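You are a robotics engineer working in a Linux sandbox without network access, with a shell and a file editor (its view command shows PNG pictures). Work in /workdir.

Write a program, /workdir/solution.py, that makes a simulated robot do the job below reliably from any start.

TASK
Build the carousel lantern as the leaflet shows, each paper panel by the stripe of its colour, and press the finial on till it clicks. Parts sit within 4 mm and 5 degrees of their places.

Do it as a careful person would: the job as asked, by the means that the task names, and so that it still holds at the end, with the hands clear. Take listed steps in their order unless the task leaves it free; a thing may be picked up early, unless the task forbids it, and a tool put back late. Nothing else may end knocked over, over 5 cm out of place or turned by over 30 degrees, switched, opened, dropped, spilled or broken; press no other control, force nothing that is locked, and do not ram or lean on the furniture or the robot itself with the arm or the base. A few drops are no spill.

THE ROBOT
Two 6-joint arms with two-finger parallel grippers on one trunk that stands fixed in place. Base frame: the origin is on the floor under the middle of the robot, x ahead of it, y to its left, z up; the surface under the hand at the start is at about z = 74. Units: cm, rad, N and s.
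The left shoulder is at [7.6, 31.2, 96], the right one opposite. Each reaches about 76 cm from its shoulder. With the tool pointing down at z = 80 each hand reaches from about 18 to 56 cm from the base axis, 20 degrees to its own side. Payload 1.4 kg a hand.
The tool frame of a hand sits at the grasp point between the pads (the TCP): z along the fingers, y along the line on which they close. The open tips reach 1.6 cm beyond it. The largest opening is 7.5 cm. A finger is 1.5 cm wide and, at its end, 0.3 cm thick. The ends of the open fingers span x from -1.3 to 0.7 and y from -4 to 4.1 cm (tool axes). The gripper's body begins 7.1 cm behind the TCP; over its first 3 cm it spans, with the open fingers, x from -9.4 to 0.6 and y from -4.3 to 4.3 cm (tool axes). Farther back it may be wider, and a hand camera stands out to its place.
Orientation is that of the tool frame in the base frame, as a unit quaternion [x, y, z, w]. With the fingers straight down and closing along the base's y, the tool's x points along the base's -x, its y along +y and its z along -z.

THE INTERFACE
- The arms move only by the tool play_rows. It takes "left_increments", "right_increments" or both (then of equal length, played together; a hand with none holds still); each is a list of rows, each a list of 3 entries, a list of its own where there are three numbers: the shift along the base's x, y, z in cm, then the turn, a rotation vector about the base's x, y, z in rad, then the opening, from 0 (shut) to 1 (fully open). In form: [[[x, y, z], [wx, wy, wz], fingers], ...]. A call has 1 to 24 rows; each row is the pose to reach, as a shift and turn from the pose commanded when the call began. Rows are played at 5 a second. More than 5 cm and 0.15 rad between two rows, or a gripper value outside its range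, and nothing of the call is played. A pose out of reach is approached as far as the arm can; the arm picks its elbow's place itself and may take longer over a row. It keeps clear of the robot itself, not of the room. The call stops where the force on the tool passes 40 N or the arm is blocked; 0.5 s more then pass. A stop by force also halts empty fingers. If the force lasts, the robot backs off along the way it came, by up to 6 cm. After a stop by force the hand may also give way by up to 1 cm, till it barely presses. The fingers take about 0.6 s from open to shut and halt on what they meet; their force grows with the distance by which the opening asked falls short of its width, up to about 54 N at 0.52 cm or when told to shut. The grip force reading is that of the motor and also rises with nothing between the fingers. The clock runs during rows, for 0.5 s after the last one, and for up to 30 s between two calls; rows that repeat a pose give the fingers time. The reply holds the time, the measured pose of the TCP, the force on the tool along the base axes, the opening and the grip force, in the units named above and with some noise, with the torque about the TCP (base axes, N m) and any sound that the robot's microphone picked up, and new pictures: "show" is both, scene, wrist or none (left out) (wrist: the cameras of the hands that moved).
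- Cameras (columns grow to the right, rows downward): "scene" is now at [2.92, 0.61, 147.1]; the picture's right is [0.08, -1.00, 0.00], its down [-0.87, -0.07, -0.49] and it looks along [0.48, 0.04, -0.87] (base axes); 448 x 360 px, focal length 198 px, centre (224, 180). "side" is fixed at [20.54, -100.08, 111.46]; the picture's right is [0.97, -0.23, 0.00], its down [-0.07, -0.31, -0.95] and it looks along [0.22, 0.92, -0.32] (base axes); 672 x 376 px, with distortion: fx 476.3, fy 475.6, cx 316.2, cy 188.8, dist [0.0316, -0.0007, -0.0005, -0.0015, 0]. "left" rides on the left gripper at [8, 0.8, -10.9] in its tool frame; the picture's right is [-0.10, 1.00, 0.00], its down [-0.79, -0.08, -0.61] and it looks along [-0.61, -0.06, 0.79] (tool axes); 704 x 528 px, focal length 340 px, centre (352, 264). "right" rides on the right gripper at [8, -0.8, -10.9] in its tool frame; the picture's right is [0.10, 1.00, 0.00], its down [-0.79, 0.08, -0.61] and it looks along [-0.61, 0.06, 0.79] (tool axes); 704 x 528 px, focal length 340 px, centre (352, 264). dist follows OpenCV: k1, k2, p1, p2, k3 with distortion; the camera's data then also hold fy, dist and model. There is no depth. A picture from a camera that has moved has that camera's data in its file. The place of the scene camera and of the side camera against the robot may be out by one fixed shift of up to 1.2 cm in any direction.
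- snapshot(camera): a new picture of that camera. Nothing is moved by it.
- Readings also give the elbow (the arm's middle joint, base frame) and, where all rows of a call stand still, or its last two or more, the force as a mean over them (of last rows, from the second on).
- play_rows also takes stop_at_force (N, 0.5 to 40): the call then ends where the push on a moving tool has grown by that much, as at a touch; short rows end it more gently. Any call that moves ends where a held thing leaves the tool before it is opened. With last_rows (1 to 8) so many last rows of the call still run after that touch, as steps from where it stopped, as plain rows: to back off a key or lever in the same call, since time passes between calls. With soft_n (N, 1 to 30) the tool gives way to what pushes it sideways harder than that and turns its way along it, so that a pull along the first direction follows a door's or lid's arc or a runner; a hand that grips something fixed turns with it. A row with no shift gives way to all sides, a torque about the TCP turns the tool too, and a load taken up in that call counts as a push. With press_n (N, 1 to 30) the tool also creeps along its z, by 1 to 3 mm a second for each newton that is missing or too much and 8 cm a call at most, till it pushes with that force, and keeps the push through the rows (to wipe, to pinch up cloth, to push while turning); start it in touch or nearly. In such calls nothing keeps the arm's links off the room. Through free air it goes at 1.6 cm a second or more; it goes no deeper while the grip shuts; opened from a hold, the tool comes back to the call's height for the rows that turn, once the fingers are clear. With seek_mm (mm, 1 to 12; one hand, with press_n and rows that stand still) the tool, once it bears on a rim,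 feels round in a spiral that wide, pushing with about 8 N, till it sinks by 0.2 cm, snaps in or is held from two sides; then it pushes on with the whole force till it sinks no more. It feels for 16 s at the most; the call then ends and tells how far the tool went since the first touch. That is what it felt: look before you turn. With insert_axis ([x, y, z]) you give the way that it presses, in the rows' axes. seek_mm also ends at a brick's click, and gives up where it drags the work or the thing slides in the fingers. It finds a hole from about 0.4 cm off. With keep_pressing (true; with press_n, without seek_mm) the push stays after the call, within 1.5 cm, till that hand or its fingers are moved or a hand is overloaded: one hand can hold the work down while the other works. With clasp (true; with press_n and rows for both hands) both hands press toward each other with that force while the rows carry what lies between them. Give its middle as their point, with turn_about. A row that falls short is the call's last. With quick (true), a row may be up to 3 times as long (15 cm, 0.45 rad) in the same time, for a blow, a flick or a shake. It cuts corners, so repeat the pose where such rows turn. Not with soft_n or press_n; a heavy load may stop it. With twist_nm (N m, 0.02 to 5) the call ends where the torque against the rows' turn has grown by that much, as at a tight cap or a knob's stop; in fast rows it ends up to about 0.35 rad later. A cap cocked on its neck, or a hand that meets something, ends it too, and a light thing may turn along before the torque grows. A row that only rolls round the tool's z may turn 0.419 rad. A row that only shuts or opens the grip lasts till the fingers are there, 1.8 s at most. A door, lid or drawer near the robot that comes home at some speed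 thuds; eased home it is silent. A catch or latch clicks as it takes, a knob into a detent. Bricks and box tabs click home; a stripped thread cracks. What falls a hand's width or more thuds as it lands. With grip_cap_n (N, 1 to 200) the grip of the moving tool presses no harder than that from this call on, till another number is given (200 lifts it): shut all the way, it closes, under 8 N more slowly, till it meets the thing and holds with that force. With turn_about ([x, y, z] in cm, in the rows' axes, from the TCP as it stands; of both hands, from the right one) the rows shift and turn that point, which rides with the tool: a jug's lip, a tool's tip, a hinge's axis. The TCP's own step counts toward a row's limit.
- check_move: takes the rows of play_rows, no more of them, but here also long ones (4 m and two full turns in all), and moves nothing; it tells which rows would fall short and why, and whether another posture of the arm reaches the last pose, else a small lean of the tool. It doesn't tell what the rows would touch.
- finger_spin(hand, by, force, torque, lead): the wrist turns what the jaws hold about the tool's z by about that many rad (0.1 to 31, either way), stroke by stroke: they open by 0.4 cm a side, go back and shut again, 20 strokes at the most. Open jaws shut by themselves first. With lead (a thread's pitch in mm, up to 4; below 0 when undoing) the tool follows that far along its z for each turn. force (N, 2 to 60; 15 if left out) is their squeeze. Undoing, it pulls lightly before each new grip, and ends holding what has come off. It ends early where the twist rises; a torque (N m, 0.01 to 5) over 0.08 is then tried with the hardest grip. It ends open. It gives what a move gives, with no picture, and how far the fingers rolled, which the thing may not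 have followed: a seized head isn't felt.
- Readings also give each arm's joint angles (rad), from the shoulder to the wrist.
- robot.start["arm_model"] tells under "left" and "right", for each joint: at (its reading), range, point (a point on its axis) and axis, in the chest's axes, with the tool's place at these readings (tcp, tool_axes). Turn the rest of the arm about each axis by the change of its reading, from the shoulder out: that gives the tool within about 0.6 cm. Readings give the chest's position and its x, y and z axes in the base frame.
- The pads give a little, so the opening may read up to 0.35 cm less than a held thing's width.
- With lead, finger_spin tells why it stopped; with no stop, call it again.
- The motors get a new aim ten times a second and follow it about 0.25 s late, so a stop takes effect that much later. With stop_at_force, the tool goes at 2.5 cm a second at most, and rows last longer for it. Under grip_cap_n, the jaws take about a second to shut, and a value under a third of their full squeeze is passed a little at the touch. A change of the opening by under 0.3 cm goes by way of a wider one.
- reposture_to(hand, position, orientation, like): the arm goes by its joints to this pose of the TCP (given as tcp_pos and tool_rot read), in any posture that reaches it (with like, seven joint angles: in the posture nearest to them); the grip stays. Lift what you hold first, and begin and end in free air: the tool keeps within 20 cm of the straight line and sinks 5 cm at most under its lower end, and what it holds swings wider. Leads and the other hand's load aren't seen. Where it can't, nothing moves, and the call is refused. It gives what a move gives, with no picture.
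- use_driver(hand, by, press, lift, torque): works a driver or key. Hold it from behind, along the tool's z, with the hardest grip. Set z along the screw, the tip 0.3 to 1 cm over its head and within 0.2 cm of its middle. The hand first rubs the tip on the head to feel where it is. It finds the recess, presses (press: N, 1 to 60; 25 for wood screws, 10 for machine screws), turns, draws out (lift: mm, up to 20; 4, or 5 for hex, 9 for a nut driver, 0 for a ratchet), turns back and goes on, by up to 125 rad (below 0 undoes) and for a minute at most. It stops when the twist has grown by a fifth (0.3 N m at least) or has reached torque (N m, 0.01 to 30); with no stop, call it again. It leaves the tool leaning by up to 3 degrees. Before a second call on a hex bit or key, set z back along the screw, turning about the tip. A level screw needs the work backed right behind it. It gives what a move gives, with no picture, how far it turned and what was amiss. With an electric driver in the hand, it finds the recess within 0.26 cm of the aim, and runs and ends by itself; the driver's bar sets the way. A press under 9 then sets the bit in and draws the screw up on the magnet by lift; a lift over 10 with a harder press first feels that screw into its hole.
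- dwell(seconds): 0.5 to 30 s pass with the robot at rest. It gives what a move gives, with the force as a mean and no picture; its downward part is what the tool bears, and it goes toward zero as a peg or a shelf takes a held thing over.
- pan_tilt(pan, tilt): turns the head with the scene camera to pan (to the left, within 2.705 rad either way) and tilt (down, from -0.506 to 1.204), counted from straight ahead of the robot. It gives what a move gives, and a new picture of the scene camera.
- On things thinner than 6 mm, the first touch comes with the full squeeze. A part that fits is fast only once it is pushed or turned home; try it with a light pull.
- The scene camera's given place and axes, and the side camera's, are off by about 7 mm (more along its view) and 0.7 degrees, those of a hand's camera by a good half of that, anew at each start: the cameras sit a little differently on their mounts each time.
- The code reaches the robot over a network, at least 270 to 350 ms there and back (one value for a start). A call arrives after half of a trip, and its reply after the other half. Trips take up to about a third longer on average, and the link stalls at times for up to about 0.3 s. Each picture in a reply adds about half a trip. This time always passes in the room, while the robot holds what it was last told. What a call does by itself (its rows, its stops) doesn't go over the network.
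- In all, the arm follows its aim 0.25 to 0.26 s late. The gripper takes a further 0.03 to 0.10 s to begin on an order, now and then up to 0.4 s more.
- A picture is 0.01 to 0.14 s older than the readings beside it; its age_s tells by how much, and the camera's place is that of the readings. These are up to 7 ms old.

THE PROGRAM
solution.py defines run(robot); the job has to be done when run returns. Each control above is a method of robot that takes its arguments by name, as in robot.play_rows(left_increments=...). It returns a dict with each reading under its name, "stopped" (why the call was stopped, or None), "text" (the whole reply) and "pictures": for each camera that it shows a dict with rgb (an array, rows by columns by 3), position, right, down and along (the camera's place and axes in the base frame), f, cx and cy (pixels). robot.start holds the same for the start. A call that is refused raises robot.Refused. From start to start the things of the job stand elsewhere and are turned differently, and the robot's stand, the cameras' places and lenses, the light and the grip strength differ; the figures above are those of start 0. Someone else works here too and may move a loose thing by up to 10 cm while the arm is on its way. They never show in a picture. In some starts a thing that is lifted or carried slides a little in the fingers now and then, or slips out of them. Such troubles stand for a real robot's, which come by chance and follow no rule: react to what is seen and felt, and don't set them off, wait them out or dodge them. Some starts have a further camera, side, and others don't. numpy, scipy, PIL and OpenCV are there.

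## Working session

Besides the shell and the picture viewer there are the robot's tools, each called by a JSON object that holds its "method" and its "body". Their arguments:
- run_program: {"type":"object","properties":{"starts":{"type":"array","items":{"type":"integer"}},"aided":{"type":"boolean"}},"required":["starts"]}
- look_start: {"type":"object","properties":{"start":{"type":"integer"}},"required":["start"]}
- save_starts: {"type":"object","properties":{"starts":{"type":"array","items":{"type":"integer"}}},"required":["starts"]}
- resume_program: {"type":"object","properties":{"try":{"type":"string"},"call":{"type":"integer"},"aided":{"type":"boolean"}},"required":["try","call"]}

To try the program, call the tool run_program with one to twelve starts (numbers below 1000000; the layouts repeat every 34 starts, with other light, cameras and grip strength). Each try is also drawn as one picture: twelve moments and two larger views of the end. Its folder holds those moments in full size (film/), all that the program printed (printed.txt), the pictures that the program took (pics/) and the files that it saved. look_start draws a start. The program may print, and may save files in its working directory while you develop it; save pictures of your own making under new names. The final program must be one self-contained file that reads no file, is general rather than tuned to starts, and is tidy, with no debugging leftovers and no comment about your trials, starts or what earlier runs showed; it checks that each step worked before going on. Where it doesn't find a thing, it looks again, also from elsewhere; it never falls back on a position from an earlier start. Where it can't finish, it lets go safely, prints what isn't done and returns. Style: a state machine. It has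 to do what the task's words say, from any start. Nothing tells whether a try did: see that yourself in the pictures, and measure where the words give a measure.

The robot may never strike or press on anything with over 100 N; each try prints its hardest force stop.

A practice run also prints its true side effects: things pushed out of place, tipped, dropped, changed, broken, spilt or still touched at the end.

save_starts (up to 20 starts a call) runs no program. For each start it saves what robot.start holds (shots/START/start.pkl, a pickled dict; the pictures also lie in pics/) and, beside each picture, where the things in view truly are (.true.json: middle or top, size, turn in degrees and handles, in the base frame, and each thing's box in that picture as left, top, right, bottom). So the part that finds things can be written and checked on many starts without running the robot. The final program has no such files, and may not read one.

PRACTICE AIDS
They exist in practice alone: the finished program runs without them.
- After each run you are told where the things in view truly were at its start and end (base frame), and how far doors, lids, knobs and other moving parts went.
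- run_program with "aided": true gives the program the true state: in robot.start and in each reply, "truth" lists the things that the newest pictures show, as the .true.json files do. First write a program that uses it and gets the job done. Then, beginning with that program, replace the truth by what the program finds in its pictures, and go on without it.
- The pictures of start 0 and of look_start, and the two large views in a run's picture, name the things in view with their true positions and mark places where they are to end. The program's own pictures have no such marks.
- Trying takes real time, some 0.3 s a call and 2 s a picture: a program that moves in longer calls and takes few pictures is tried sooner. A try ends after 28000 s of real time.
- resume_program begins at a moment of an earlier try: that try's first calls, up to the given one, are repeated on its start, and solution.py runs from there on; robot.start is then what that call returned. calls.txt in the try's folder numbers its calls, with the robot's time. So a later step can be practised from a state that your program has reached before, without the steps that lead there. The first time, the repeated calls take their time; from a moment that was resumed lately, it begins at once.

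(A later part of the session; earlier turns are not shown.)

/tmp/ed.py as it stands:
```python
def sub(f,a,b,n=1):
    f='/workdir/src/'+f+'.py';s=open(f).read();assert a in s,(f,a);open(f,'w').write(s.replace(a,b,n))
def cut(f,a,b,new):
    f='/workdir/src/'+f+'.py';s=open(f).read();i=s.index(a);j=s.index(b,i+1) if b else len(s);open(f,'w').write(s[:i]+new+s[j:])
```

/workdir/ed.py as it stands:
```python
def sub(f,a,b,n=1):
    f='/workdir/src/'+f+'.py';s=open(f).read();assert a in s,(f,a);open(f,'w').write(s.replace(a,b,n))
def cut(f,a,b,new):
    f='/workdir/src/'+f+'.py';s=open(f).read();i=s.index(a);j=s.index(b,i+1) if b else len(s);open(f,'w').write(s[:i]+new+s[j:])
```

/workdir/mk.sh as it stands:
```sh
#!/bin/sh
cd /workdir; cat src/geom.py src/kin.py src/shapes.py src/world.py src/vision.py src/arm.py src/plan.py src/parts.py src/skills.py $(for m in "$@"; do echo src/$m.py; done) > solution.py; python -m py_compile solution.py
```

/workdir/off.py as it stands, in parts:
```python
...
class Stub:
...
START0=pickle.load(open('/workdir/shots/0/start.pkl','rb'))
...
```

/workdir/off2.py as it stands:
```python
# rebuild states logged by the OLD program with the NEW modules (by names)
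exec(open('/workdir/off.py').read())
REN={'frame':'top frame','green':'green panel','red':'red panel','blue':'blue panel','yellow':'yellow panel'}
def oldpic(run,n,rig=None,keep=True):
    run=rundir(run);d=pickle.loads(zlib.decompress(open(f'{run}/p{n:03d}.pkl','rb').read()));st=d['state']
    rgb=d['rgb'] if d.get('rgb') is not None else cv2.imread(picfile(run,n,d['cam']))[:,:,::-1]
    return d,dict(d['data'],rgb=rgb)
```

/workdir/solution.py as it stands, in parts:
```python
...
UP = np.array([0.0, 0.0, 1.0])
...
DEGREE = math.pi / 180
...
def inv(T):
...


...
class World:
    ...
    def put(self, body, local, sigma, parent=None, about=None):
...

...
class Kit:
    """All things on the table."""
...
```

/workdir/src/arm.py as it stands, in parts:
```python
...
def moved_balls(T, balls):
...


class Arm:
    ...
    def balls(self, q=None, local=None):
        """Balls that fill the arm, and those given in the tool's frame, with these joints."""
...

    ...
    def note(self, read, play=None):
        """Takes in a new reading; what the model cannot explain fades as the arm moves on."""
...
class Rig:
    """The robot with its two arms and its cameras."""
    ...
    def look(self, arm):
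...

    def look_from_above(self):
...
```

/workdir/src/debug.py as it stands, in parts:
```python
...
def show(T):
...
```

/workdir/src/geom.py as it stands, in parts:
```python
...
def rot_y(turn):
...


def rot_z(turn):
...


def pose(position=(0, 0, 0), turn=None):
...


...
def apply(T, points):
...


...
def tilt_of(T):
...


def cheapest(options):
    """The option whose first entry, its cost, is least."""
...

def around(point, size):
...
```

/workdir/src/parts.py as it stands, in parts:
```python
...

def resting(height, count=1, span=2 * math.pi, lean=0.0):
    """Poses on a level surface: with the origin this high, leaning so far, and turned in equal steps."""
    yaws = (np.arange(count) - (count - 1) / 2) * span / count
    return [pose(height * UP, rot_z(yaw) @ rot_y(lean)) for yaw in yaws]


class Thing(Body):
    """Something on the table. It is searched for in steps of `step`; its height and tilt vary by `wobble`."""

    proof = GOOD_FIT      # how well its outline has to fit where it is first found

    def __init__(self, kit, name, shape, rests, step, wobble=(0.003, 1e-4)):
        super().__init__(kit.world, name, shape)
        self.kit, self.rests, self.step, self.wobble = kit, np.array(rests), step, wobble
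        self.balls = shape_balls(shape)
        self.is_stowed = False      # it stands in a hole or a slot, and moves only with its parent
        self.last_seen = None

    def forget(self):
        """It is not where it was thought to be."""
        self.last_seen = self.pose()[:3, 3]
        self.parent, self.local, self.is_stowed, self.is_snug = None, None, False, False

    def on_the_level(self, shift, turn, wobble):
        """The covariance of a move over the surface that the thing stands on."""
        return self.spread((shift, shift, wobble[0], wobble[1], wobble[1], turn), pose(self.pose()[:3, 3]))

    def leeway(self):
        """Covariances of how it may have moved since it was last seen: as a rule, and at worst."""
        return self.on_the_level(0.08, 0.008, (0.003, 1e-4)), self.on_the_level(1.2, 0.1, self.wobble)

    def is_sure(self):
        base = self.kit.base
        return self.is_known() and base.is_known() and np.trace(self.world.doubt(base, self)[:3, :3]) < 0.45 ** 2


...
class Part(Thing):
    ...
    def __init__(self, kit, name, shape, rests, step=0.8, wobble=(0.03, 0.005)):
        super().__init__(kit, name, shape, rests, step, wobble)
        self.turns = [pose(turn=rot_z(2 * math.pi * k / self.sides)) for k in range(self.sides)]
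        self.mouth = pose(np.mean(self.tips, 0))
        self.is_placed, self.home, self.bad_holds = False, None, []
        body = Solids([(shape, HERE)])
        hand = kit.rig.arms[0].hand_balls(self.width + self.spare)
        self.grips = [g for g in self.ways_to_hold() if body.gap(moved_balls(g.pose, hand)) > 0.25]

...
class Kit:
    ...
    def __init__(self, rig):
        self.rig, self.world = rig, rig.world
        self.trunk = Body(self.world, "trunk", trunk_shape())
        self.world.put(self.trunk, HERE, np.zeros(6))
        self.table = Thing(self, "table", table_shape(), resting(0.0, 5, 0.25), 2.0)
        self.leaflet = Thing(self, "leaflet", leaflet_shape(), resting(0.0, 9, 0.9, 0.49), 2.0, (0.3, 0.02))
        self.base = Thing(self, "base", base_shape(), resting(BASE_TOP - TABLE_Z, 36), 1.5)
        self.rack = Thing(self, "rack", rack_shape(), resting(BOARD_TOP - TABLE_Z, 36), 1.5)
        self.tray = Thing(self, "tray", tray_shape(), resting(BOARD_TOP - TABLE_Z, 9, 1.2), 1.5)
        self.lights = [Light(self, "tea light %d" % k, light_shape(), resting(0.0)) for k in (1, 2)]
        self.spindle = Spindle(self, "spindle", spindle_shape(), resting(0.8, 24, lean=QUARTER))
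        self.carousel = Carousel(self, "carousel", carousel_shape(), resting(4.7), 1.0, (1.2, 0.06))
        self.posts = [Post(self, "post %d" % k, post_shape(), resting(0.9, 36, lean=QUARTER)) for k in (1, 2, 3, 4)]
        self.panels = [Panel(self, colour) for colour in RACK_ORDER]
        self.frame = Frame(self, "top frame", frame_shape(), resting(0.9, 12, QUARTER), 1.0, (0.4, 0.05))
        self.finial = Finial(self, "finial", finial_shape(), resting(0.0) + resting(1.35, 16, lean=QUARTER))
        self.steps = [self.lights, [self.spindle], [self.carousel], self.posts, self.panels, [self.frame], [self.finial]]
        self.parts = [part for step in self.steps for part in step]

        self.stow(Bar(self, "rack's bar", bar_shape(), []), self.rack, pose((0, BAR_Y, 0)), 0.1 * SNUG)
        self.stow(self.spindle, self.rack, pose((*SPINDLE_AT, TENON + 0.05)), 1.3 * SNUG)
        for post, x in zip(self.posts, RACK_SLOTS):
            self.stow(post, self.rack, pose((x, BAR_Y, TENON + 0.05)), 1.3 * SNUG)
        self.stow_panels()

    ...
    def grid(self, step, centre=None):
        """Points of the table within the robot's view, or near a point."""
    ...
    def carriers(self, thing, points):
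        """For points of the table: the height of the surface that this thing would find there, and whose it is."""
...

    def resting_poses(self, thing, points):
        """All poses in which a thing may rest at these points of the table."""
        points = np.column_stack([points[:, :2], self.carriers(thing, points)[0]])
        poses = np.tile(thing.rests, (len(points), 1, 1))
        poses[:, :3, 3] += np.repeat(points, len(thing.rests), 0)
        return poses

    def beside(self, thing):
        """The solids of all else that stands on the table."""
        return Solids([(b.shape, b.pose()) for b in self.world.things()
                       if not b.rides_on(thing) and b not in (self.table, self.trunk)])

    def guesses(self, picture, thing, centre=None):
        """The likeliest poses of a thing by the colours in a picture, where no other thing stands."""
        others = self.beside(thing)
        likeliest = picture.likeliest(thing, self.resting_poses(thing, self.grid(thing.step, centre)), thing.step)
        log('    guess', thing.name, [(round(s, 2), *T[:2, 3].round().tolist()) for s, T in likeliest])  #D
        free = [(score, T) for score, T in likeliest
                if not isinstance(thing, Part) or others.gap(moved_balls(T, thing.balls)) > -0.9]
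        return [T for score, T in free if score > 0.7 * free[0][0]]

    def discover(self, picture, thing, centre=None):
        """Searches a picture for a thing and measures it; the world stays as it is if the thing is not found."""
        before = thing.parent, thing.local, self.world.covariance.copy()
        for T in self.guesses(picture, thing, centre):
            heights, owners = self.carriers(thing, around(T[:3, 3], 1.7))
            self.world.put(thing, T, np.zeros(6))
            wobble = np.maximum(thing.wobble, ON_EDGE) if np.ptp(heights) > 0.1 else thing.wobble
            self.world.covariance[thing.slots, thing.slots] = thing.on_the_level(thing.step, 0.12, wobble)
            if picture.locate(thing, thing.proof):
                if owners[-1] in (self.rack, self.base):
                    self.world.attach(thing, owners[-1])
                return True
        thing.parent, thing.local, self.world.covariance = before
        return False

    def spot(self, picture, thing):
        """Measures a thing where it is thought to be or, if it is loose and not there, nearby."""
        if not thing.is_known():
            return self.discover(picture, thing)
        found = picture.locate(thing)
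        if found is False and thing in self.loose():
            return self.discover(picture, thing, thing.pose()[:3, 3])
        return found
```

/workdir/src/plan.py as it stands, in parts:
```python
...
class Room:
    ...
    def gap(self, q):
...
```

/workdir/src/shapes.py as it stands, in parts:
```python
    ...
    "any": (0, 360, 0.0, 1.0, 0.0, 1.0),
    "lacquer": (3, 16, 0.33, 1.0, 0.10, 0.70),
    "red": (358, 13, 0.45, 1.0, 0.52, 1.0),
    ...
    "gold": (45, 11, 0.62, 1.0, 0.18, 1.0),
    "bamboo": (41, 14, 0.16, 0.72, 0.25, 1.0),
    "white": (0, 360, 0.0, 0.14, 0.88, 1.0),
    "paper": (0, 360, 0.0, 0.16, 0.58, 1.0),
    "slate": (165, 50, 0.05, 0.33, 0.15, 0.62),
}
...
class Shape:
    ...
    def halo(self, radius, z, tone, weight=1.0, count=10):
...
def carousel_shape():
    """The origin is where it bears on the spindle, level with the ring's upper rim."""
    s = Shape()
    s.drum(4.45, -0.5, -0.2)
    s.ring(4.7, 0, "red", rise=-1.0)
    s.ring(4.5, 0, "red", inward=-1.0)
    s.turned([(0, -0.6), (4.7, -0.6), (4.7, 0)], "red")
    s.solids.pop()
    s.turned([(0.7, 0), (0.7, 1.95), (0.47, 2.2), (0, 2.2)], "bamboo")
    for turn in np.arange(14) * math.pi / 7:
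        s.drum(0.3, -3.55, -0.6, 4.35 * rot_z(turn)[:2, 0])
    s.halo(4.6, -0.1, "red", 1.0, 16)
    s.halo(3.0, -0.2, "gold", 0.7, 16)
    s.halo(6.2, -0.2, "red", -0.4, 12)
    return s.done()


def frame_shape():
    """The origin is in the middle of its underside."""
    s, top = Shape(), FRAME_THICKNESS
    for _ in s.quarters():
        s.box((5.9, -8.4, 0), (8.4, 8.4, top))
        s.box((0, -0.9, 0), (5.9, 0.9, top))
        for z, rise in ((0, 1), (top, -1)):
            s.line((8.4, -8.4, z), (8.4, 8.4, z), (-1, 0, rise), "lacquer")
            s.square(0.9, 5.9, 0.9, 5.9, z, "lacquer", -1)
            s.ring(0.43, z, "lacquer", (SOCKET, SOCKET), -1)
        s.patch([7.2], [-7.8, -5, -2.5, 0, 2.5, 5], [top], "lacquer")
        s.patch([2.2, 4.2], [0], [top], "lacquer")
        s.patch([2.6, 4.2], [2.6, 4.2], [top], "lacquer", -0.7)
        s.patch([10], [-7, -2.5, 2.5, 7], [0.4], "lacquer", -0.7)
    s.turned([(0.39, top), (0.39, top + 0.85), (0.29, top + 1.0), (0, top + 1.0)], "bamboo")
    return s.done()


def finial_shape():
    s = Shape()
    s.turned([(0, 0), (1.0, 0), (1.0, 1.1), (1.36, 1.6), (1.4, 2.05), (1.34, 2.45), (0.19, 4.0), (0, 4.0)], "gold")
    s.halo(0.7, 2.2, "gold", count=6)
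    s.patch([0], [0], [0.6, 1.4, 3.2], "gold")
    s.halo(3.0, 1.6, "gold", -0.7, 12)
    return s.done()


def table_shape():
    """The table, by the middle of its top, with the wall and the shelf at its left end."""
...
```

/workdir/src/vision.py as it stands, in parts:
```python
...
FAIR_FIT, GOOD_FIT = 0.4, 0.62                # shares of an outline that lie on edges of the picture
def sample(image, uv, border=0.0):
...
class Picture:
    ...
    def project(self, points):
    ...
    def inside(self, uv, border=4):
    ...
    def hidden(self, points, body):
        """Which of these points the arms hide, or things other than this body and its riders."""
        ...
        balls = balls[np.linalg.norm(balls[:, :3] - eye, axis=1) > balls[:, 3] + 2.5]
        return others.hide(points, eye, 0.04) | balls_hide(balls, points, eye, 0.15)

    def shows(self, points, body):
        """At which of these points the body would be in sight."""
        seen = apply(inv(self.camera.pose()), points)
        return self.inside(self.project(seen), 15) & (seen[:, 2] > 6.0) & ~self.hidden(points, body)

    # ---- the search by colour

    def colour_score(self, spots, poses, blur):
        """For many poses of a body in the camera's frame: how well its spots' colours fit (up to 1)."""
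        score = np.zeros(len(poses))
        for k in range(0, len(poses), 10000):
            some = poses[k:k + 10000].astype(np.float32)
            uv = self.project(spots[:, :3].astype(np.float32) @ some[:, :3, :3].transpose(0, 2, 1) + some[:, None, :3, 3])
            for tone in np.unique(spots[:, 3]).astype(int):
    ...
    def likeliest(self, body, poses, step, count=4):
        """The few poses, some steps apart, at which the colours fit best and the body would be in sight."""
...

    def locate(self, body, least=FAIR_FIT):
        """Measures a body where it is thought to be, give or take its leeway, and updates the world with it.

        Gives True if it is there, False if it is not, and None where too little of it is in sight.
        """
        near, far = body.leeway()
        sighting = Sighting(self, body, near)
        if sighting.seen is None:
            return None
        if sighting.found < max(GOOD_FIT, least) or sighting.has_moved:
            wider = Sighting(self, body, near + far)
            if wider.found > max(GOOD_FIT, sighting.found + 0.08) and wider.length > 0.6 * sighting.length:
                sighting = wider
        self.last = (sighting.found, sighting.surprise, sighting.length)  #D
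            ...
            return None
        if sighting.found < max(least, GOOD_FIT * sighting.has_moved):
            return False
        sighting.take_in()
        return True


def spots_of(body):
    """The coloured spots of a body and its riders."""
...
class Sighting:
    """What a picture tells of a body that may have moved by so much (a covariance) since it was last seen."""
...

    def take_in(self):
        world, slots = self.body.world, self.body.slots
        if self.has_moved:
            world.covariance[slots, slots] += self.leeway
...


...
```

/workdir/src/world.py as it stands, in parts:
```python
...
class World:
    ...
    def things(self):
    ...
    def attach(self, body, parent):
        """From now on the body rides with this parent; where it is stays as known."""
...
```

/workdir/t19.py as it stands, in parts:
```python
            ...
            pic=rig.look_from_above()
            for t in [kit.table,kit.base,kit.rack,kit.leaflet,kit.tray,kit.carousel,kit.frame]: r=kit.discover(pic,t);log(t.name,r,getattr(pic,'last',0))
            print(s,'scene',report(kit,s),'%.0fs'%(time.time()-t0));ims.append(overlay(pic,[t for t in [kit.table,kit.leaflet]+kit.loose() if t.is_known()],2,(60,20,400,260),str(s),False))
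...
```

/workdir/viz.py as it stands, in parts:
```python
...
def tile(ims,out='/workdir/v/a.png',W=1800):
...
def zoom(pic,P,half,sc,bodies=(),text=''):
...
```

View /workdir/v/a.png

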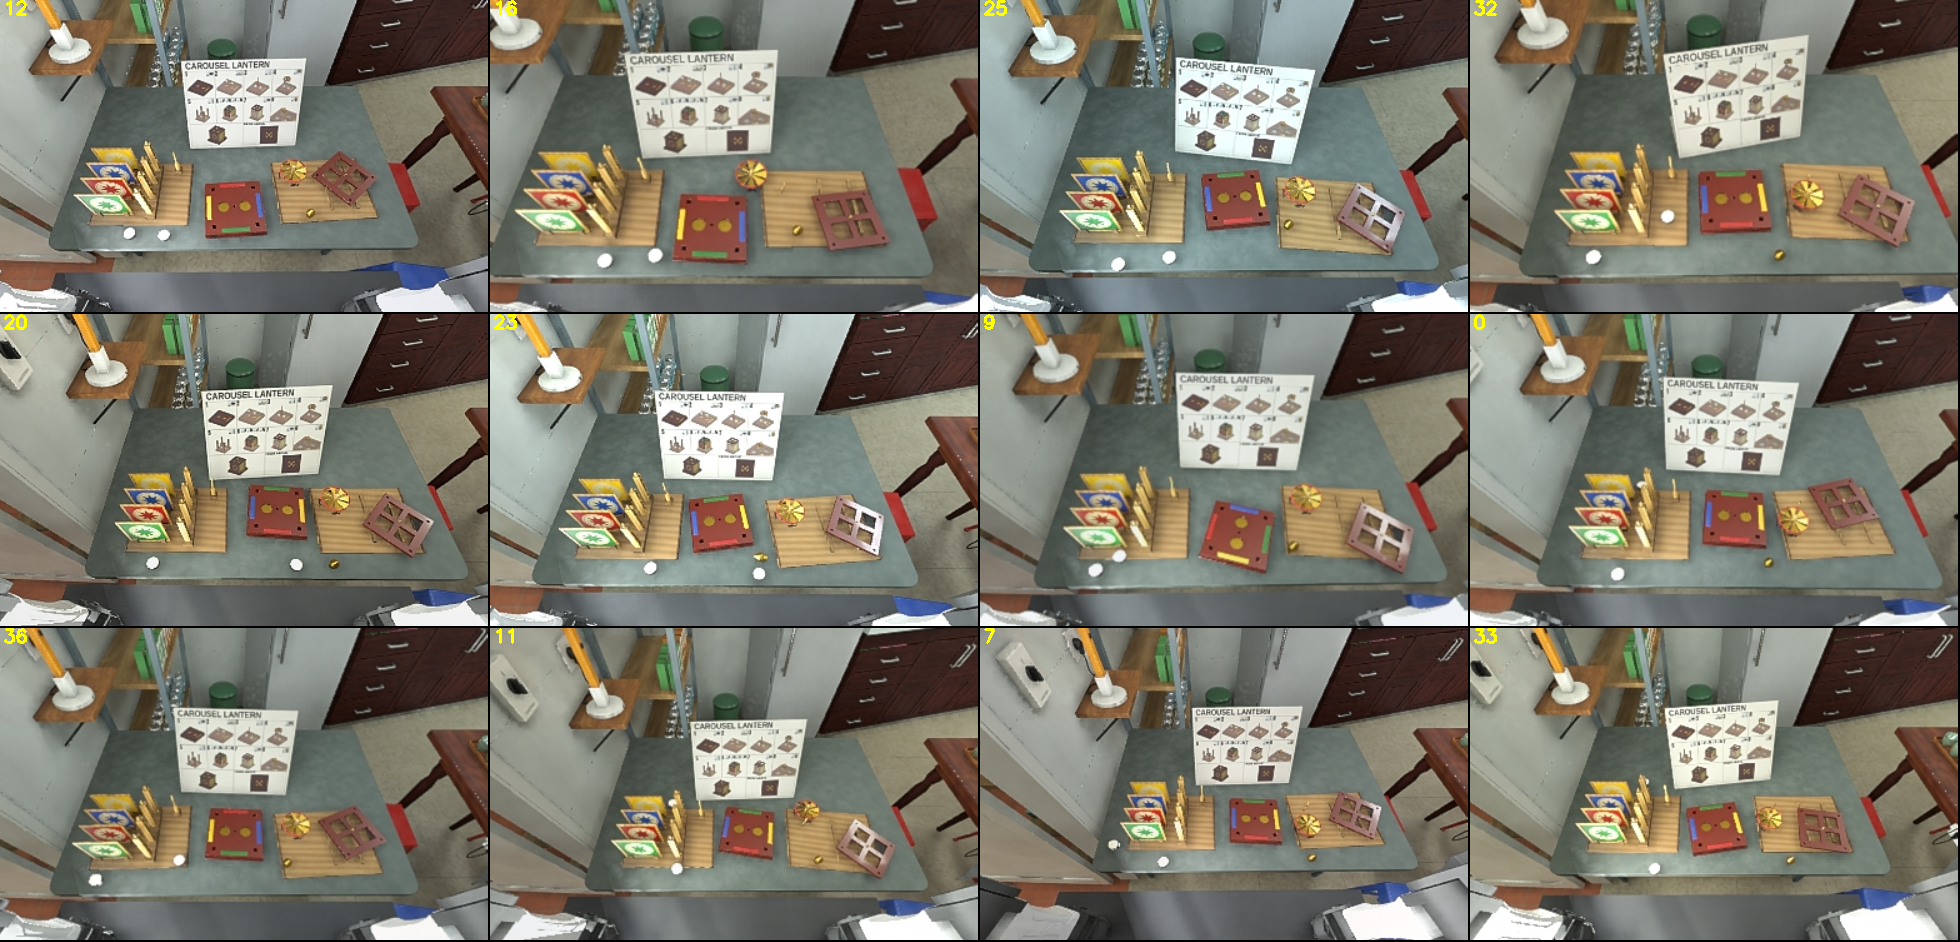

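```bash
cd /workdir && cat > t22.py <<'E'
exec(open('off2.py').read());import tt
log=lambda *a:None
ims=[]
for s in (12,16,25,32,20,23,9,0,36,11,7,33):
    rig=Rig(Stub(START0));kit=Kit(rig);d,data=oldpic('012_%d'%s,1);rig.robot.pic=data
    for a,x in zip(rig.arms,d['state']['arms']): a.note(x['read'],x['play'])
    pic=rig.look_from_above();kit.discover(pic,kit.base);T=tt.things(s%34);g=lambda n:[t for t in T if t['name']==n][0]
    off=kit.base.pose()[:3,3]-[*g('lantern base')['centre'][:2],76.8]
    def st(P):
        uv=pic.project(apply(inv(pic.camera.pose()),P+off));h=sample(pic.hsv,uv[None])[0];h[:,0]=(h[:,0]+60)%360-60
        return ' '.join('%.0f-%.0f'%tuple(np.percentile(h[:,k]*m,[15,85])) for k,m in enumerate((1,100,100)))
    b=kit.base.pose()[:3,3];c=np.array(g('carp carousel')['centre']);f=g('top frame');R=lambda r:np.array([[r*np.cos(a),r*np.sin(a),0] for a in np.arange(0,6.28,.1)])
    F=pose(f['centre'],rot_z(f['yaw']*DEGREE));sp=kit.frame.shape.spots
    print(s,'table',st(np.array([[x,y,74] for x in (70,80,90) for y in b[1]+np.array([32,38,44,-30,-38])])),'| vanes',st(np.vstack([R(2),R(3.2)])+c+.5*UP),'| ring',st(R(4.5)+c+.5*UP),'| frame',st(apply(F,sp[sp[:,4]>0,:3]-.9*UP)))
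    ims.append(zoom(pic,c+off,22,5))
    for n in (5,6,7,2):
        d,data=oldpic('012_%d'%s,n);rig.robot.pic=data
        for a,x in zip(rig.arms,d['state']['arms']): a.note(x['read'],x['play'])
        if n==5:
            pic=rig.look(rig.arms[1]);pic.locate(kit.base);ims.append(zoom(pic,c+off,75,1.47));ims.append(zoom(pic,np.array(g('lotus finial')['centre'])+off,37,3))
tile(ims,W=2020)
E
python t22.py
```

```text
12 table 99-122 7-8 37-46 | vanes 37-45 52-73 61-93 | ring 20-33 56-70 59-80 | frame 8-10 44-55 51-55
16 table 106-128 7-9 35-46 | vanes 38-46 51-69 50-94 | ring 18-33 49-64 59-85 | frame 7-8 42-50 54-56
25 table 131-145 8-9 38-48 | vanes 39-45 55-72 65-104 | ring 19-34 56-67 64-86 | frame 3-84 7-30 65-91
32 table 101-112 8-9 33-49 | vanes 39-50 52-74 60-102 | ring 19-37 60-67 64-86 | frame 9-11 30-44 60-67
20 table 102-113 7-10 34-45 | vanes 38-48 54-72 59-96 | ring 18-41 55-68 61-90 | frame 10-13 29-43 55-63
23 table 113-131 7-8 40-53 | vanes 38-49 52-71 69-104 | ring 19-41 49-65 71-97 | frame -8-235 2-31 69-98
9 table 112-122 7-8 34-46 | vanes 38-45 55-69 62-94 | ring 19-34 56-63 69-86 | frame 10-17 14-38 53-88
0 table 108-131 7-9 35-48 | vanes 39-45 55-70 62-98 | ring 19-36 55-65 71-93 | frame 7-10 35-49 53-60
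36 table 109-127 7-9 32-41 | vanes 38-44 56-72 57-92 | ring 20-35 55-66 63-82 | frame 6-9 37-49 48-54
11 table 100-111 7-9 32-46 | vanes 33-42 55-77 47-86 | ring 15-34 38-67 55-79 | frame 11-18 15-36 61-91
7 table 100-116 8-10 34-47 | vanes 39-48 49-76 55-95 | ring 20-37 55-68 63-82 | frame 8-12 20-41 57-72
33 table 97-114 9-11 36-49 | vanes 38-48 57-75 60-94 | ring 19-37 55-69 63-87 | frame 10-12 39-51 55-61
```

View /workdir/v/a.png

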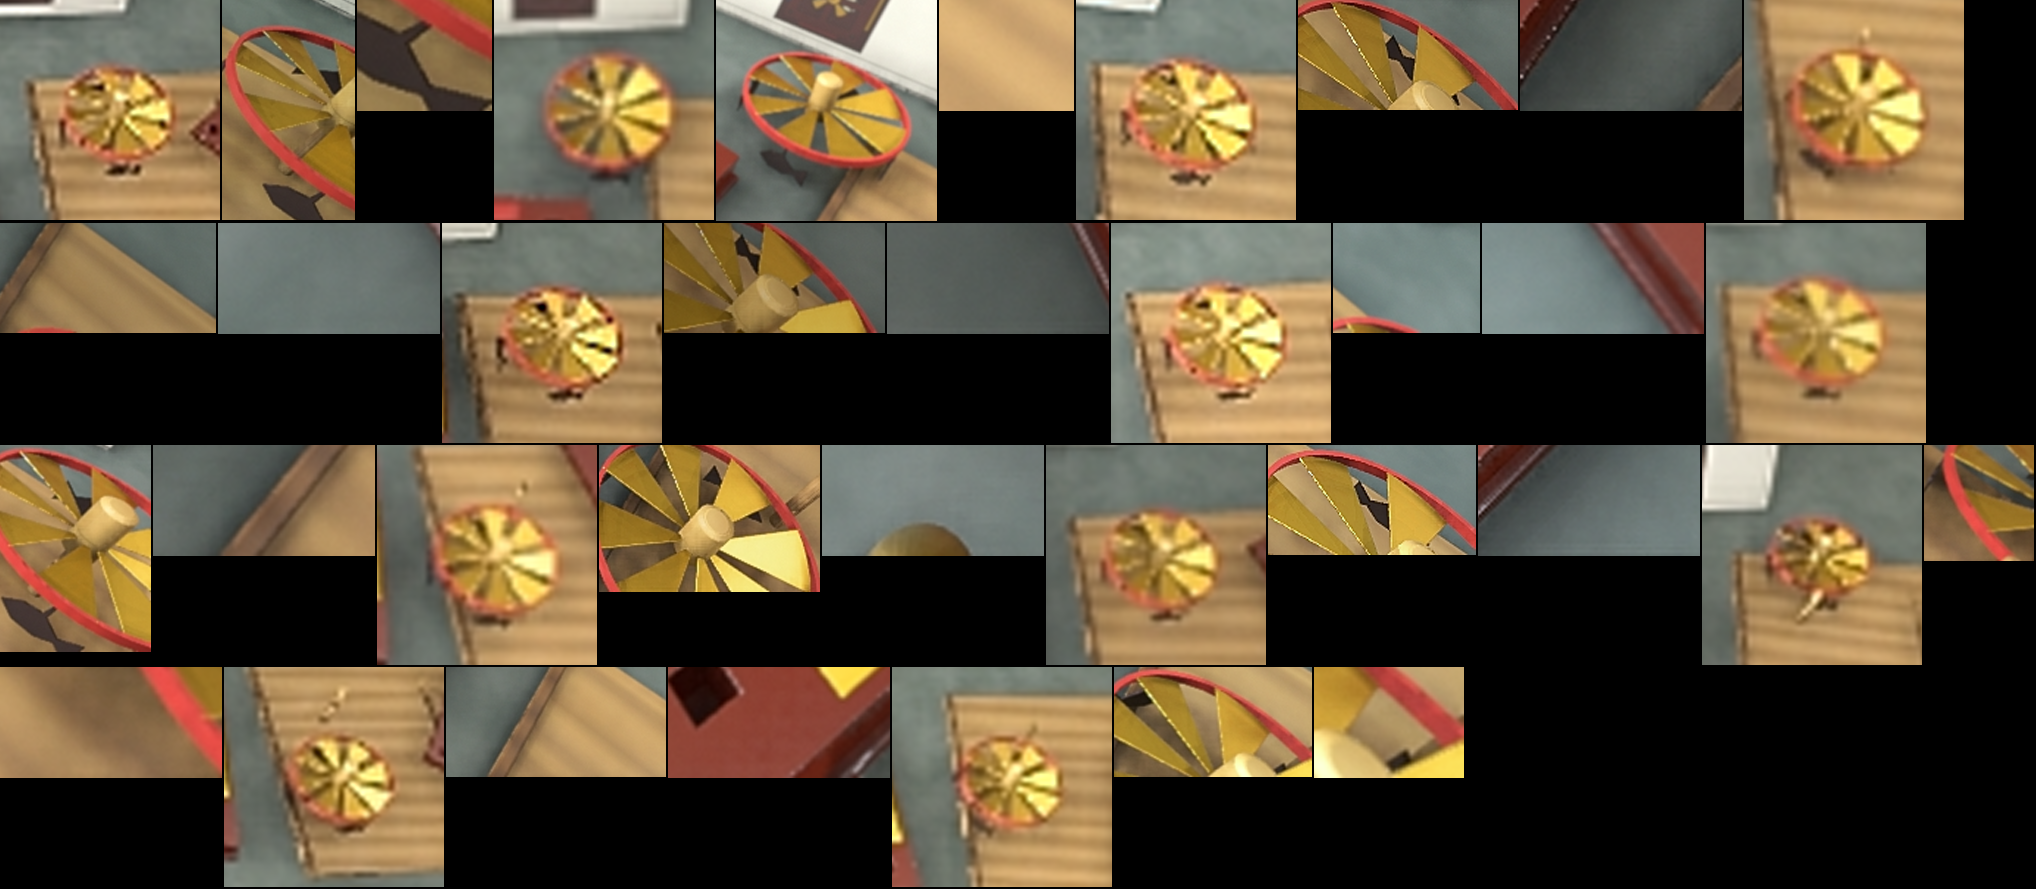

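```bash
cd /workdir && cat > e2.py <<'E'
from ed import *
sub('shapes','"slate": (165, 50, 0.05, 0.33, 0.15, 0.62),','"slate": (150, 72, 0.0, 0.33, 0.15, 0.62),')
sub('shapes','''    "bamboo": (41''','''    "brass": (45, 9, 0.53, 1.0, 0.4, 1.0),
    "sheen": (4, 18, 0.08, 1.0, 0.10, 0.95),
    "bamboo": (41''')
sub('shapes','''    s.halo(4.6, -0.1, "red", 1.0, 16)
    s.halo(3.0, -0.2, "gold", 0.7, 16)
    s.halo(6.2, -0.2, "red", -0.4, 12)
''','''    s.halo(4.6, -0.1, "red", 0.6, 16)
    s.halo(3.4, -0.2, "brass", 1.0, 13)
    s.halo(2.0, -0.2, "brass", 1.0, 7)
    s.halo(6.2, -0.2, "red", -0.3, 12)
    s.halo(6.2, -0.2, "brass", -0.8, 12)
''')
s=open('src/shapes.py').read();i=s.index('def frame_shape');j=s.index('def finial_shape')
open('src/shapes.py','w').write(s[:i]+s[i:j].replace('"lacquer"','"sheen"')+s[j:])
sub('parts','''        self.kit, self.rests, self.step, self.wobble = kit, np.array(rests), step, wobble
''','''        self.kit, self.rests, self.step, self.wobble = kit, rests, step, wobble
''')
sub('parts','''    """Poses on a level surface: with the origin this high, leaning so far, and turned in equal steps."""
    yaws = (np.arange(count) - (count - 1) / 2) * span / count
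    return [pose(height * UP, rot_z(yaw) @ rot_y(lean)) for yaw in yaws]
''','''    """A way to rest on a level surface: with the origin this high, leaning so far, and turned in equal steps."""
    yaws = (np.arange(count) - (count - 1) / 2) * span / count
    return [np.array([pose(height * UP, rot_z(yaw) @ rot_y(lean)) for yaw in yaws])]
''')
sub('parts','resting(4.7), 1.0, (1.2, 0.06))','resting(5.8) + resting(3.6), 1.0, (0.7, 0.06))')
sub('parts','''        self.table = Thing(self, "table", table_shape(), resting(0.0, 5, 0.25), 2.0)
''','''        self.table = Thing(self, "table", table_shape(), resting(0.0, 5, 0.25), 2.0)
        self.table.proof = FAIR_FIT
''')
cut('parts','    def resting_poses','    def beside','''    def resting_poses(self, thing, rest, points):
        """The poses in which a thing rests in this way at these points of the table."""
        points = np.column_stack([points[:, :2], self.carriers(thing, points)[0]])
        poses = np.tile(rest, (len(points), 1, 1))
        poses[:, :3, 3] += np.repeat(points, len(rest), 0)
        return poses

''')
cut('parts','    def guesses(','    def spot(','''    def guesses(self, picture, thing, centre=None):
        """The likeliest poses of a thing by the colours in a picture, where no other thing stands."""
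        others, points, found = self.beside(thing), self.grid(thing.step, centre), []
        for rest in thing.rests:
            found += picture.likeliest(thing, self.resting_poses(thing, rest, points), thing.step)
        log('    guess', thing.name, [(round(s, 2), *T[:2, 3].round().tolist()) for s, T in found])  #D
        if isinstance(thing, Part):
            found = [(score, T) for score, T in found if others.gap(moved_balls(T, thing.balls)) > -0.9
                     and picture.frames(apply(T, thing.balls[:, :3])).all()]
        return [T for score, T in found if score > 0.7 * max(score for score, _ in found)]

    def discover(self, picture, thing, centre=None):
        """Searches a picture for a thing and measures it; the world stays as it is if the thing is not found."""
        options = []
        for T in self.guesses(picture, thing, centre):
            heights, owners = self.carriers(thing, around(T[:3, 3], 1.7))
            wobble = np.maximum(thing.wobble, ON_EDGE) if np.ptp(heights) > 0.1 else thing.wobble
            with supposing(thing, T):
                sighting = Sighting(picture, thing, thing.on_the_level(thing.step, 0.12, wobble))
            log('      try', T[:3, 3], np.degrees(tilt_of(T)), sighting.found, sighting.found and sighting.colour())  #D
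            if sighting.found > thing.proof and sighting.colour() > thing.hue_proof:
                options.append((0.06 * tilt_of(T) - sighting.found, T, sighting, owners[-1]))
        if options:
            _, T, sighting, owner = cheapest(options)
            self.world.put(thing, T, np.zeros(6))
            sighting.take_in(True)
            if owner in (self.rack, self.base):
                self.world.attach(thing, owner)
            log('    FOUND', thing.name, sighting.found, show(thing.pose()))  #D
        return bool(options)

''')
sub('parts','''    proof = GOOD_FIT      # how well its outline has to fit where it is first found
''','''    proof, hue_proof = GOOD_FIT, 0.2      # how well its outline and its colours have to fit where it is first found
''')
sub('parts','''def resting(''','''@contextlib.contextmanager
def supposing(thing, T, is_placed=False):
    """For a while the thing counts as standing at this pose."""
    before = thing.parent, thing.local, thing.is_placed
    thing.parent, thing.local, thing.is_placed = None, T, is_placed
    try:
        yield
    finally:
        thing.parent, thing.local, thing.is_placed = before


def resting(''')
sub('parts','''        self.last_seen = None

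    def forget''','''        self.is_placed, self.last_seen = False, None

    def forget''')
sub('parts','self.is_placed, self.home, self.bad_holds = False, None, []','self.home, self.bad_holds = None, []')
sub('vision','''    def take_in(self):
        world, slots = self.body.world, self.body.slots
        if self.has_moved:''','''    def colour(self):
        """How well the colours fit where the outline was found."""
        spots = spots_of(self.body)
        points = apply(self.picture.camera.pose() @ self.seen, spots[:, :3])
        spots = spots[self.picture.frames(points) & ~self.picture.hidden(points, self.body)]
        return float(self.picture.colour_score(spots, self.seen[None], 0.5)[0]) if (spots[:, 4] > 0).any() else 0.0

    def take_in(self, has_moved):
        world, slots = self.body.world, self.body.slots
        if has_moved:''')
sub('vision','        sighting.take_in()\n','        sighting.take_in(sighting.has_moved)\n')
cut('vision','    def shows(self','    # ---- the search by colour','''    def frames(self, points):
        seen = apply(inv(self.camera.pose()), points)
        return self.inside(self.project(seen), 10) & (seen[:, 2] > 6.0)

''')
sub('vision','def locate(self, body, least=FAIR_FIT):','def locate(self, body):')
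sub('vision','max(GOOD_FIT, least) or','GOOD_FIT or')
sub('vision','if sighting.found < max(least, GOOD_FIT * sighting.has_moved):','if sighting.found < (GOOD_FIT if sighting.has_moved else FAIR_FIT):')
E
python e2.py && sed -i 's/\[kit.table,kit.base,kit.rack,kit.leaflet,kit.tray,kit.carousel,kit.frame\]/[kit.base,kit.rack,kit.leaflet,kit.table,kit.tray,kit.carousel,kit.frame]/' t19.py && cat > s19.sh <<'E'
export OMP_NUM_THREADS=1 OPENBLAS_NUM_THREADS=1
python t19.py v 12 16 25 32 20 23 > /tmp/a.txt 2>&1 &
python t19.py v 9 0 36 11 7 33 > /tmp/b.txt 2>&1; wait
cat /tmp/a.txt /tmp/b.txt | grep -E ' (scene|wrist) |Error|line' | sed -E 's/(base|rack|leaflet)\([^)]*\)~?//g; s/\[.green.*\]//; s/ tea light [12]:\?//g'
E
sh s19.sh; cat /tmp/a.txt /tmp/b.txt | awk '/guess/{n=$3 $4} /try/{print n,$0}' | grep -E '^(tea|finial)' | sed -E 's/\[\(.*,( +0)/ /; s/ +/ /g' | awk '$(NF-1)>0.55' | cut -c1-90 | column -c 200
```

```text
12 scene table(65.8,-1.5,74.0 y0 t0)   e0.7  e0.7 tray(47.7,-32.5,74.8 y4 t0) carousel:? top frame(51.8,-41.8,75.7 y42 t1) e0.5~ finial:? 5s
12 wrist table(65.8,-1.5,74.0 y-0 t0)   e0.6  e0.6 tray(47.6,-32.7,74.8 y4 t0) tea light 1(29.8,20.8,74.0 y-2 t0) e0.6 tea light 2(30.5,32.0,74.0 y2 t0) e0.6 carousel(51.5,-22.2,80.6 y-1 t0) e0.6 top frame(51.7,-41.7,75.8 y42 t0) e0.6 finial(36.9,-26.9,74.9 y0 t1) e0.6  12s
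16 scene table(61.8,2.6,74.0 y0 t0)   e0.9  tray:? carousel:? top frame(37.9,-36.9,75.2 y8 t0) e1.5 finial:? 5s
16 wrist table(62.1,3.4,74.0 y1 t0)   e1.0  tray(43.1,-28.5,74.8 y1 t0) e1.6 tea light 1(26.8,17.3,74.0 y-0 t0) e0.9 tea light 2(25.2,30.3,74.0 y-0 t0) e0.6 carousel(52.0,-8.8,77.9 y-0 t6) e1.2 top frame(38.4,-36.1,75.8 y9 t0) e1.7 finial(34.3,-20.9,74.8 y1 t0) e1.4  13s
25 scene table(61.3,-7.3,74.0 y0 t0)   e0.7  e0.6 tray(39.6,-38.0,74.8 y-4 t0) carousel:? top frame(38.1,-50.2,75.7 y-37 t5) e1.0~ finial:? 5s
25 wrist table(61.2,-7.2,74.0 y0 t0)   e0.6  e0.5 tray(39.4,-37.9,74.8 y-4 t0) tea light 1(24.9,11.7,74.0 y-1 t0) e0.5 tea light 2(22.8,25.9,74.0 y0 t0) e0.4 carousel(44.7,-27.7,80.6 y2 t0) e0.6 top frame(37.9,-49.9,75.7 y-37 t5) e0.8 finial(34.7,-23.7,74.8 y0 t0) e0.7  10s
32 scene table(62.4,-11.8,74.0 y1 t0)   e1.2  e0.6 tray(44.7,-42.1,74.8 y-1 t0) carousel:? top frame(41.1,-51.1,75.7 y-35 t0) e2.0 finial:? 6s
32 wrist table(62.0,-11.6,74.0 y1 t0)   e0.9  e0.4 tray(44.4,-42.3,74.8 y-1 t0) tea light 1(37.3,8.8,74.8 y1 t0) e0.5 tea light 2(25.6,27.6,74.0 y-1 t0) e0.3 carousel(44.1,-31.1,78.3 y-0 t1) e1.3 top frame(40.8,-51.1,75.7 y-34 t0) e1.7 finial(26.6,-21.3,74.0 y1 t0) e1.1  11s
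20 scene table(60.8,-14.1,74.0 y-1 t0)   e1.9  tray(40.9,-45.4,74.8 y-1 t0) e2.0 carousel:? top frame(38.3,-55.7,75.8 y-44 t0) e2.1~ finial:? 6s
20 wrist table(60.8,-13.1,74.0 y-0 t0)   e1.0  tray(41.0,-44.5,74.8 y-0 t0) e1.1 tea light 1(24.5,-19.3,74.0 y1 t0) e0.9 carousel(45.6,-34.0,80.6 y1 t0) e1.0 top frame(38.5,-54.8,75.8 y-43 t0) e1.1 finial(24.6,-30.9,74.0 y1 t0) e0.9  10s
23 scene table(59.1,-1.7,74.0 y0 t0)~   e1.4  e1.3 tray(39.1,-34.1,74.8 y5 t0) carousel:? top frame(40.0,-46.1,75.7 y-27 t5) e1.3~ finial:? 6s
23 wrist table(59.9,-1.8,74.0 y-0 t0)~   e0.7  e0.6 tray(39.6,-34.1,74.8 y5 t0) tea light 1(23.5,-12.1,74.0 y0 t0) e0.7 tea light 2(25.2,21.1,74.0 y1 t0) e0.7 carousel(43.2,-23.3,80.6 y1 t0) e0.7 top frame(40.6,-46.2,75.6 y-28 t5) e0.8 finial:?  14s
9 scene table(61.7,-8.9,74.0 y0 t0)   e1.4  e1.2 tray(41.8,-40.0,74.8 y-3 t0) carousel:? top frame(35.5,-51.8,75.8 y-32 t4) e2.1~ finial:? 5s
9 wrist table(61.6,-7.6,74.0 y0 t0)   e0.6  e0.5 tray(41.6,-39.4,74.8 y-4 t0) tea light 1(25.3,33.6,74.0 y-0 t0) e0.7 tea light 2(29.1,27.2,74.8 y2 t1) e0.6 carousel(46.8,-29.3,80.6 y1 t0) e0.8 top frame(35.4,-50.8,75.6 y-32 t5) e1.2 finial(32.0,-24.0,74.9 y2 t2) e0.9  11s
0 scene table(60.5,-12.2,74.0 y-1 t0)   e0.6  e0.2 tray(41.6,-42.6,74.8 y3 t0) carousel:? top frame(47.8,-48.3,75.8 y14 t0) e1.1~ finial:? 6s
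0 wrist table(60.7,-11.7,74.0 y-0 t0)   e0.5  e0.4 tray(42.0,-42.6,74.8 y3 t0) tea light 1(23.9,23.9,74.0 y1 t0) e0.6 carousel(40.6,-29.3,78.3 y1 t0) e0.6 top frame(48.4,-47.9,75.7 y15 t0) e0.5 finial(27.3,-20.1,74.0 y3 t0) e0.6  11s
36 scene table(60.9,-1.1,74.0 y0 t0)   e1.0  tray(39.3,-33.2,74.8 y3 t0) e1.0 carousel:? top frame(42.9,-43.1,75.7 y24 t0) e0.9~ finial:? 5s
36 wrist table(60.8,-1.3,74.0 y0 t0)   e0.8  tray(39.4,-33.5,74.8 y3 t0) e0.7 tea light 1(31.6,16.8,74.8 y-1 t1) e0.8 tea light 2(25.1,43.1,74.0 y2 t0) e0.8 carousel(43.5,-22.8,80.5 y1 t1) e0.7 top frame(42.9,-43.3,75.8 y24 t0) e0.7 finial(30.6,-19.0,74.9 y2 t1) e0.7  10s
11 scene table(60.6,-12.0,74.0 y0 t0)   e0.3  tray(40.4,-42.2,74.8 y-5 t0) e0.3 carousel:? top frame(36.3,-53.6,75.7 y-40 t5) e0.3~ finial:? 5s
11 wrist table(60.7,-12.1,74.0 y0 t0)   e0.3  tray(40.2,-41.9,74.8 y-5 t0) e0.2 tea light 1(28.2,15.6,74.6 y0 t21) e0.1 tea light 2(56.4,20.7,74.0 y0 t0) e0.4 carousel(51.6,-34.0,78.3 y-1 t5) e0.2 top frame(36.0,-53.3,75.7 y-41 t5) e0.2 finial(30.8,-34.3,74.8 y1 t0) e0.3  11s
7 scene table(66.9,-16.3,74.0 y1 t0)   e0.9  e0.6 tray(48.3,-49.4,74.8 y4 t0) carousel:? top frame(49.8,-58.5,75.7 y-31 t0) e1.3~ finial:? 6s
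7 wrist table(66.9,-15.6,74.0 y1 t0)   e1.3  e1.0 tray(48.5,-48.7,74.8 y4 t0) tea light 1(35.7,37.0,74.0 y1 t0) e0.9 tea light 2(29.1,17.4,74.0 y0 t0) e0.8 carousel(43.7,-36.7,78.3 y-3 t0) e1.4 top frame(50.0,-57.8,75.8 y-31 t0) e1.8 finial(31.1,-35.2,75.4 y-87 t90) e1.2  10s
33 scene table(66.4,-7.7,74.0 y0 t0)   e0.7  e0.7 tray(46.9,-39.1,74.8 y0 t0) carousel:? top frame(43.2,-46.0,75.7 y-9 t0) e1.1~ finial:? 5s
33 wrist table(66.3,-6.9,74.0 y0 t0)   e0.2  e0.1 tray(47.0,-38.5,74.8 y0 t0) tea light 1(27.6,15.5,74.0 y1 t0) e0.1 tea light 2(66.2,23.9,74.0 y0 t0) e0.2 carousel(46.8,-25.9,78.4 y-0 t2) e0.4 top frame(43.1,-45.3,75.7 y-9 t0) e0.6 finial(30.8,-30.3,75.4 y-87 t90) e1.2  9sbash: column: command not found
```

```bash
cd /workdir && cat /tmp/a.txt /tmp/b.txt | awk '/guess/{n=$3} /try/{print n,$0} / wrist /{print "start",$1}' | grep -E '^(tea|finial|start)' | sed -E 's/ +/ /g; s/ 0 try//' | awk '$1=="start"||$(NF-1)>0.55' | paste - - - | cut -c1-200; grep -A7 'guess finial' /tmp/b.txt | grep -B8 'FOUND finial' | tail -20 | cut -c1-200
```

```text
finial [ 37.8 -29.4 76.1] 90.00 0.67 0.38	finial [ 36.2 -26.2 74.8] 0.00 0.93 0.52	finial [ 36.2 -24.6 76.1] 90.00 0.62 0.54
finial [ 37.8 -30.2 76.1] 90.00 0.68 0.47	tea [29.8 21. 74. ] 0.00 0.95 0.49	tea [30.6 32.2 74. ] 0.00 0.94 0.48
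tea [30.6 32.2 74. ] 0.00 0.94 0.48	start 12	finial [ 35.4 -23.8 76.1] 90.00 0.69 0.61
finial [ 33.8 -20.6 74.8] 0.00 0.90 0.49	finial [ 33. -19.8 76.1] 90.00 0.71 0.52	tea [26.6 17. 74. ] 0.00 1.00 1.00
tea [25. 30.6 74. ] 0.00 0.85 0.98	tea [25. 30.6 74. ] 0.00 0.83 0.98	start 16
finial [ 35.4 -23.8 74.8] 0.00 0.94 0.54	finial [ 33.8 -22.2 76.1] 90.00 0.72 0.61	tea [25. 11.4 74. ] 0.00 0.97 1.00
tea [22.6 25.8 74. ] 0.00 0.96 0.87	tea [22.6 25.8 74. ] 0.00 0.96 0.87	start 25
finial [ 26.6 -18.2 75.3] 90.00 0.63 0.55	finial [ 27.4 -20.6 74. ] 0.00 0.93 0.48	finial [ 26.6 -23. 75.3] 90.00 0.65 0.55
tea [25.8 27.4 74. ] 0.00 0.93 0.89	tea [37. 9. 74.8] 0.00 0.95 0.89	tea [25.8 27.4 74. ] 0.00 0.93 0.89
start 32	tea [ 24.2 -19.8 74. ] 0.00 0.93 1.00	finial [ 24.2 -30.2 74. ] 0.00 0.97 0.53
start 20	tea [ 23.4 -11.8 74. ] 0.00 0.85 1.00	tea [25. 21. 74.] 0.00 0.83 1.00
start 23	finial [ 32.2 -23. 74.8] 0.00 0.91 0.52	finial [ 33. -25.4 76.2] 90.00 0.62 0.61
finial [ 31.4 -22.2 75.3] 90.00 0.59 0.29	finial [ 30.6 -27. 76.2] 90.00 0.64 0.62	tea [29. 27.4 74.8] 0.00 0.89 0.95
tea [25. 33.8 74. ] 0.00 0.91 0.89	tea [29. 27.4 74.8] 0.00 0.89 0.95	start 9
finial [ 27.4 -19.8 74. ] 0.00 0.87 0.56	tea [24.2 24.2 74. ] 0.00 0.93 0.91	start 0
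finial [ 30.6 -17.4 74.8] 0.00 0.94 0.56	finial [ 31.4 -20.6 76.1] 90.00 0.70 0.49	finial [ 30.6 -17.4 76.1] 90.00 0.82 0.56
tea [31.4 17. 74.8] 0.00 1.00 1.00	tea [25. 43.4 74. ] 0.00 0.97 0.80	tea [25. 43.4 74. ] 0.00 0.97 0.80
start 36	finial [ 30.6 -33.4 74.8] 0.00 0.90 0.45	finial [ 30.6 -31. 76.1] 90.00 0.84 0.51
finial [ 32.2 -36.6 76.1] 90.00 0.64 0.63	tea [27.4 16.2 74. ] 0.00 0.97 1.00	tea [56.2 21. 74. ] 0.00 0.99 0.82
start 11	finial [ 30.6 -33.4 75.3] 90.00 0.77 0.51	tea [29. 17. 74.] 0.00 0.90 0.91
tea [35.4 37. 74. ] 0.00 0.93 0.76	tea [29. 17.8 74. ] 0.00 0.90 0.92	start 7
finial [ 30.6 -28.6 75.3] 90.00 0.78 0.46	tea [27.4 15.4 74. ] 0.00 0.93 1.00	tea [66.6 24.2 74. ] 0.00 0.99 0.85
start 33		
   0       try [ 50.6 -35.8  74.8] 0.00 0.46 0.51
   0       try [ 29.8 -35.   76.1] 90.00 0.42 0.50
   0       try [ 30.6 -31.   76.1] 90.00 0.84 0.51
   0       try [ 32.2 -36.6  76.1] 90.00 0.64 0.63
   0       try [ 50.6 -34.2  76.1] 90.00 0.29 0.42
   0     FOUND finial 0.90 mm[309.3 -343.8 748.0] deg[0.0 -0.0 0.0]
--
   0     guess finial [(0.59, 31.0, -36.0), (0.26, 32.0, -38.0), (0.86, 32.0, -37.0), (0.79, 31.0, -33.0), (0.65, 30.0, -39.0), (0.54, 28.0, -36.0)]
   0       try [ 32.2 -37.4  75.3] 90.00 0.45 0.75
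   0       try [ 30.6 -33.4  75.3] 90.00 0.77 0.51
   0       try [ 29.8 -39.   75.3] 90.00 0.53 0.51
   0     FOUND finial 0.77 mm[309.3 -354.5 753.6] deg[66.9 70.7 -67.0]
   0 2 finial True 0
   0 3 base True [   0.9    0.5 1882.4]
   0 3 rack None 0
--
   0     guess finial [(0.57, 31.0, -29.0), (0.4, 47.0, -26.0), (0.38, 31.0, -33.0), (0.33, 50.0, -30.0), (0.82, 32.0, -33.0), (0.74, 31.0, -29.0), (0.58, 30.0, -34.0), (0.51, 46.0, -27.0)]
   0       try [ 32.2 -32.6  75.3] 90.00 0.33 0.46
   0       try [ 30.6 -28.6  75.3] 90.00 0.78 0.46
   0     FOUND finial 0.78 mm[308.7 -303.7 753.5] deg[67.3 70.5 -67.3]
```

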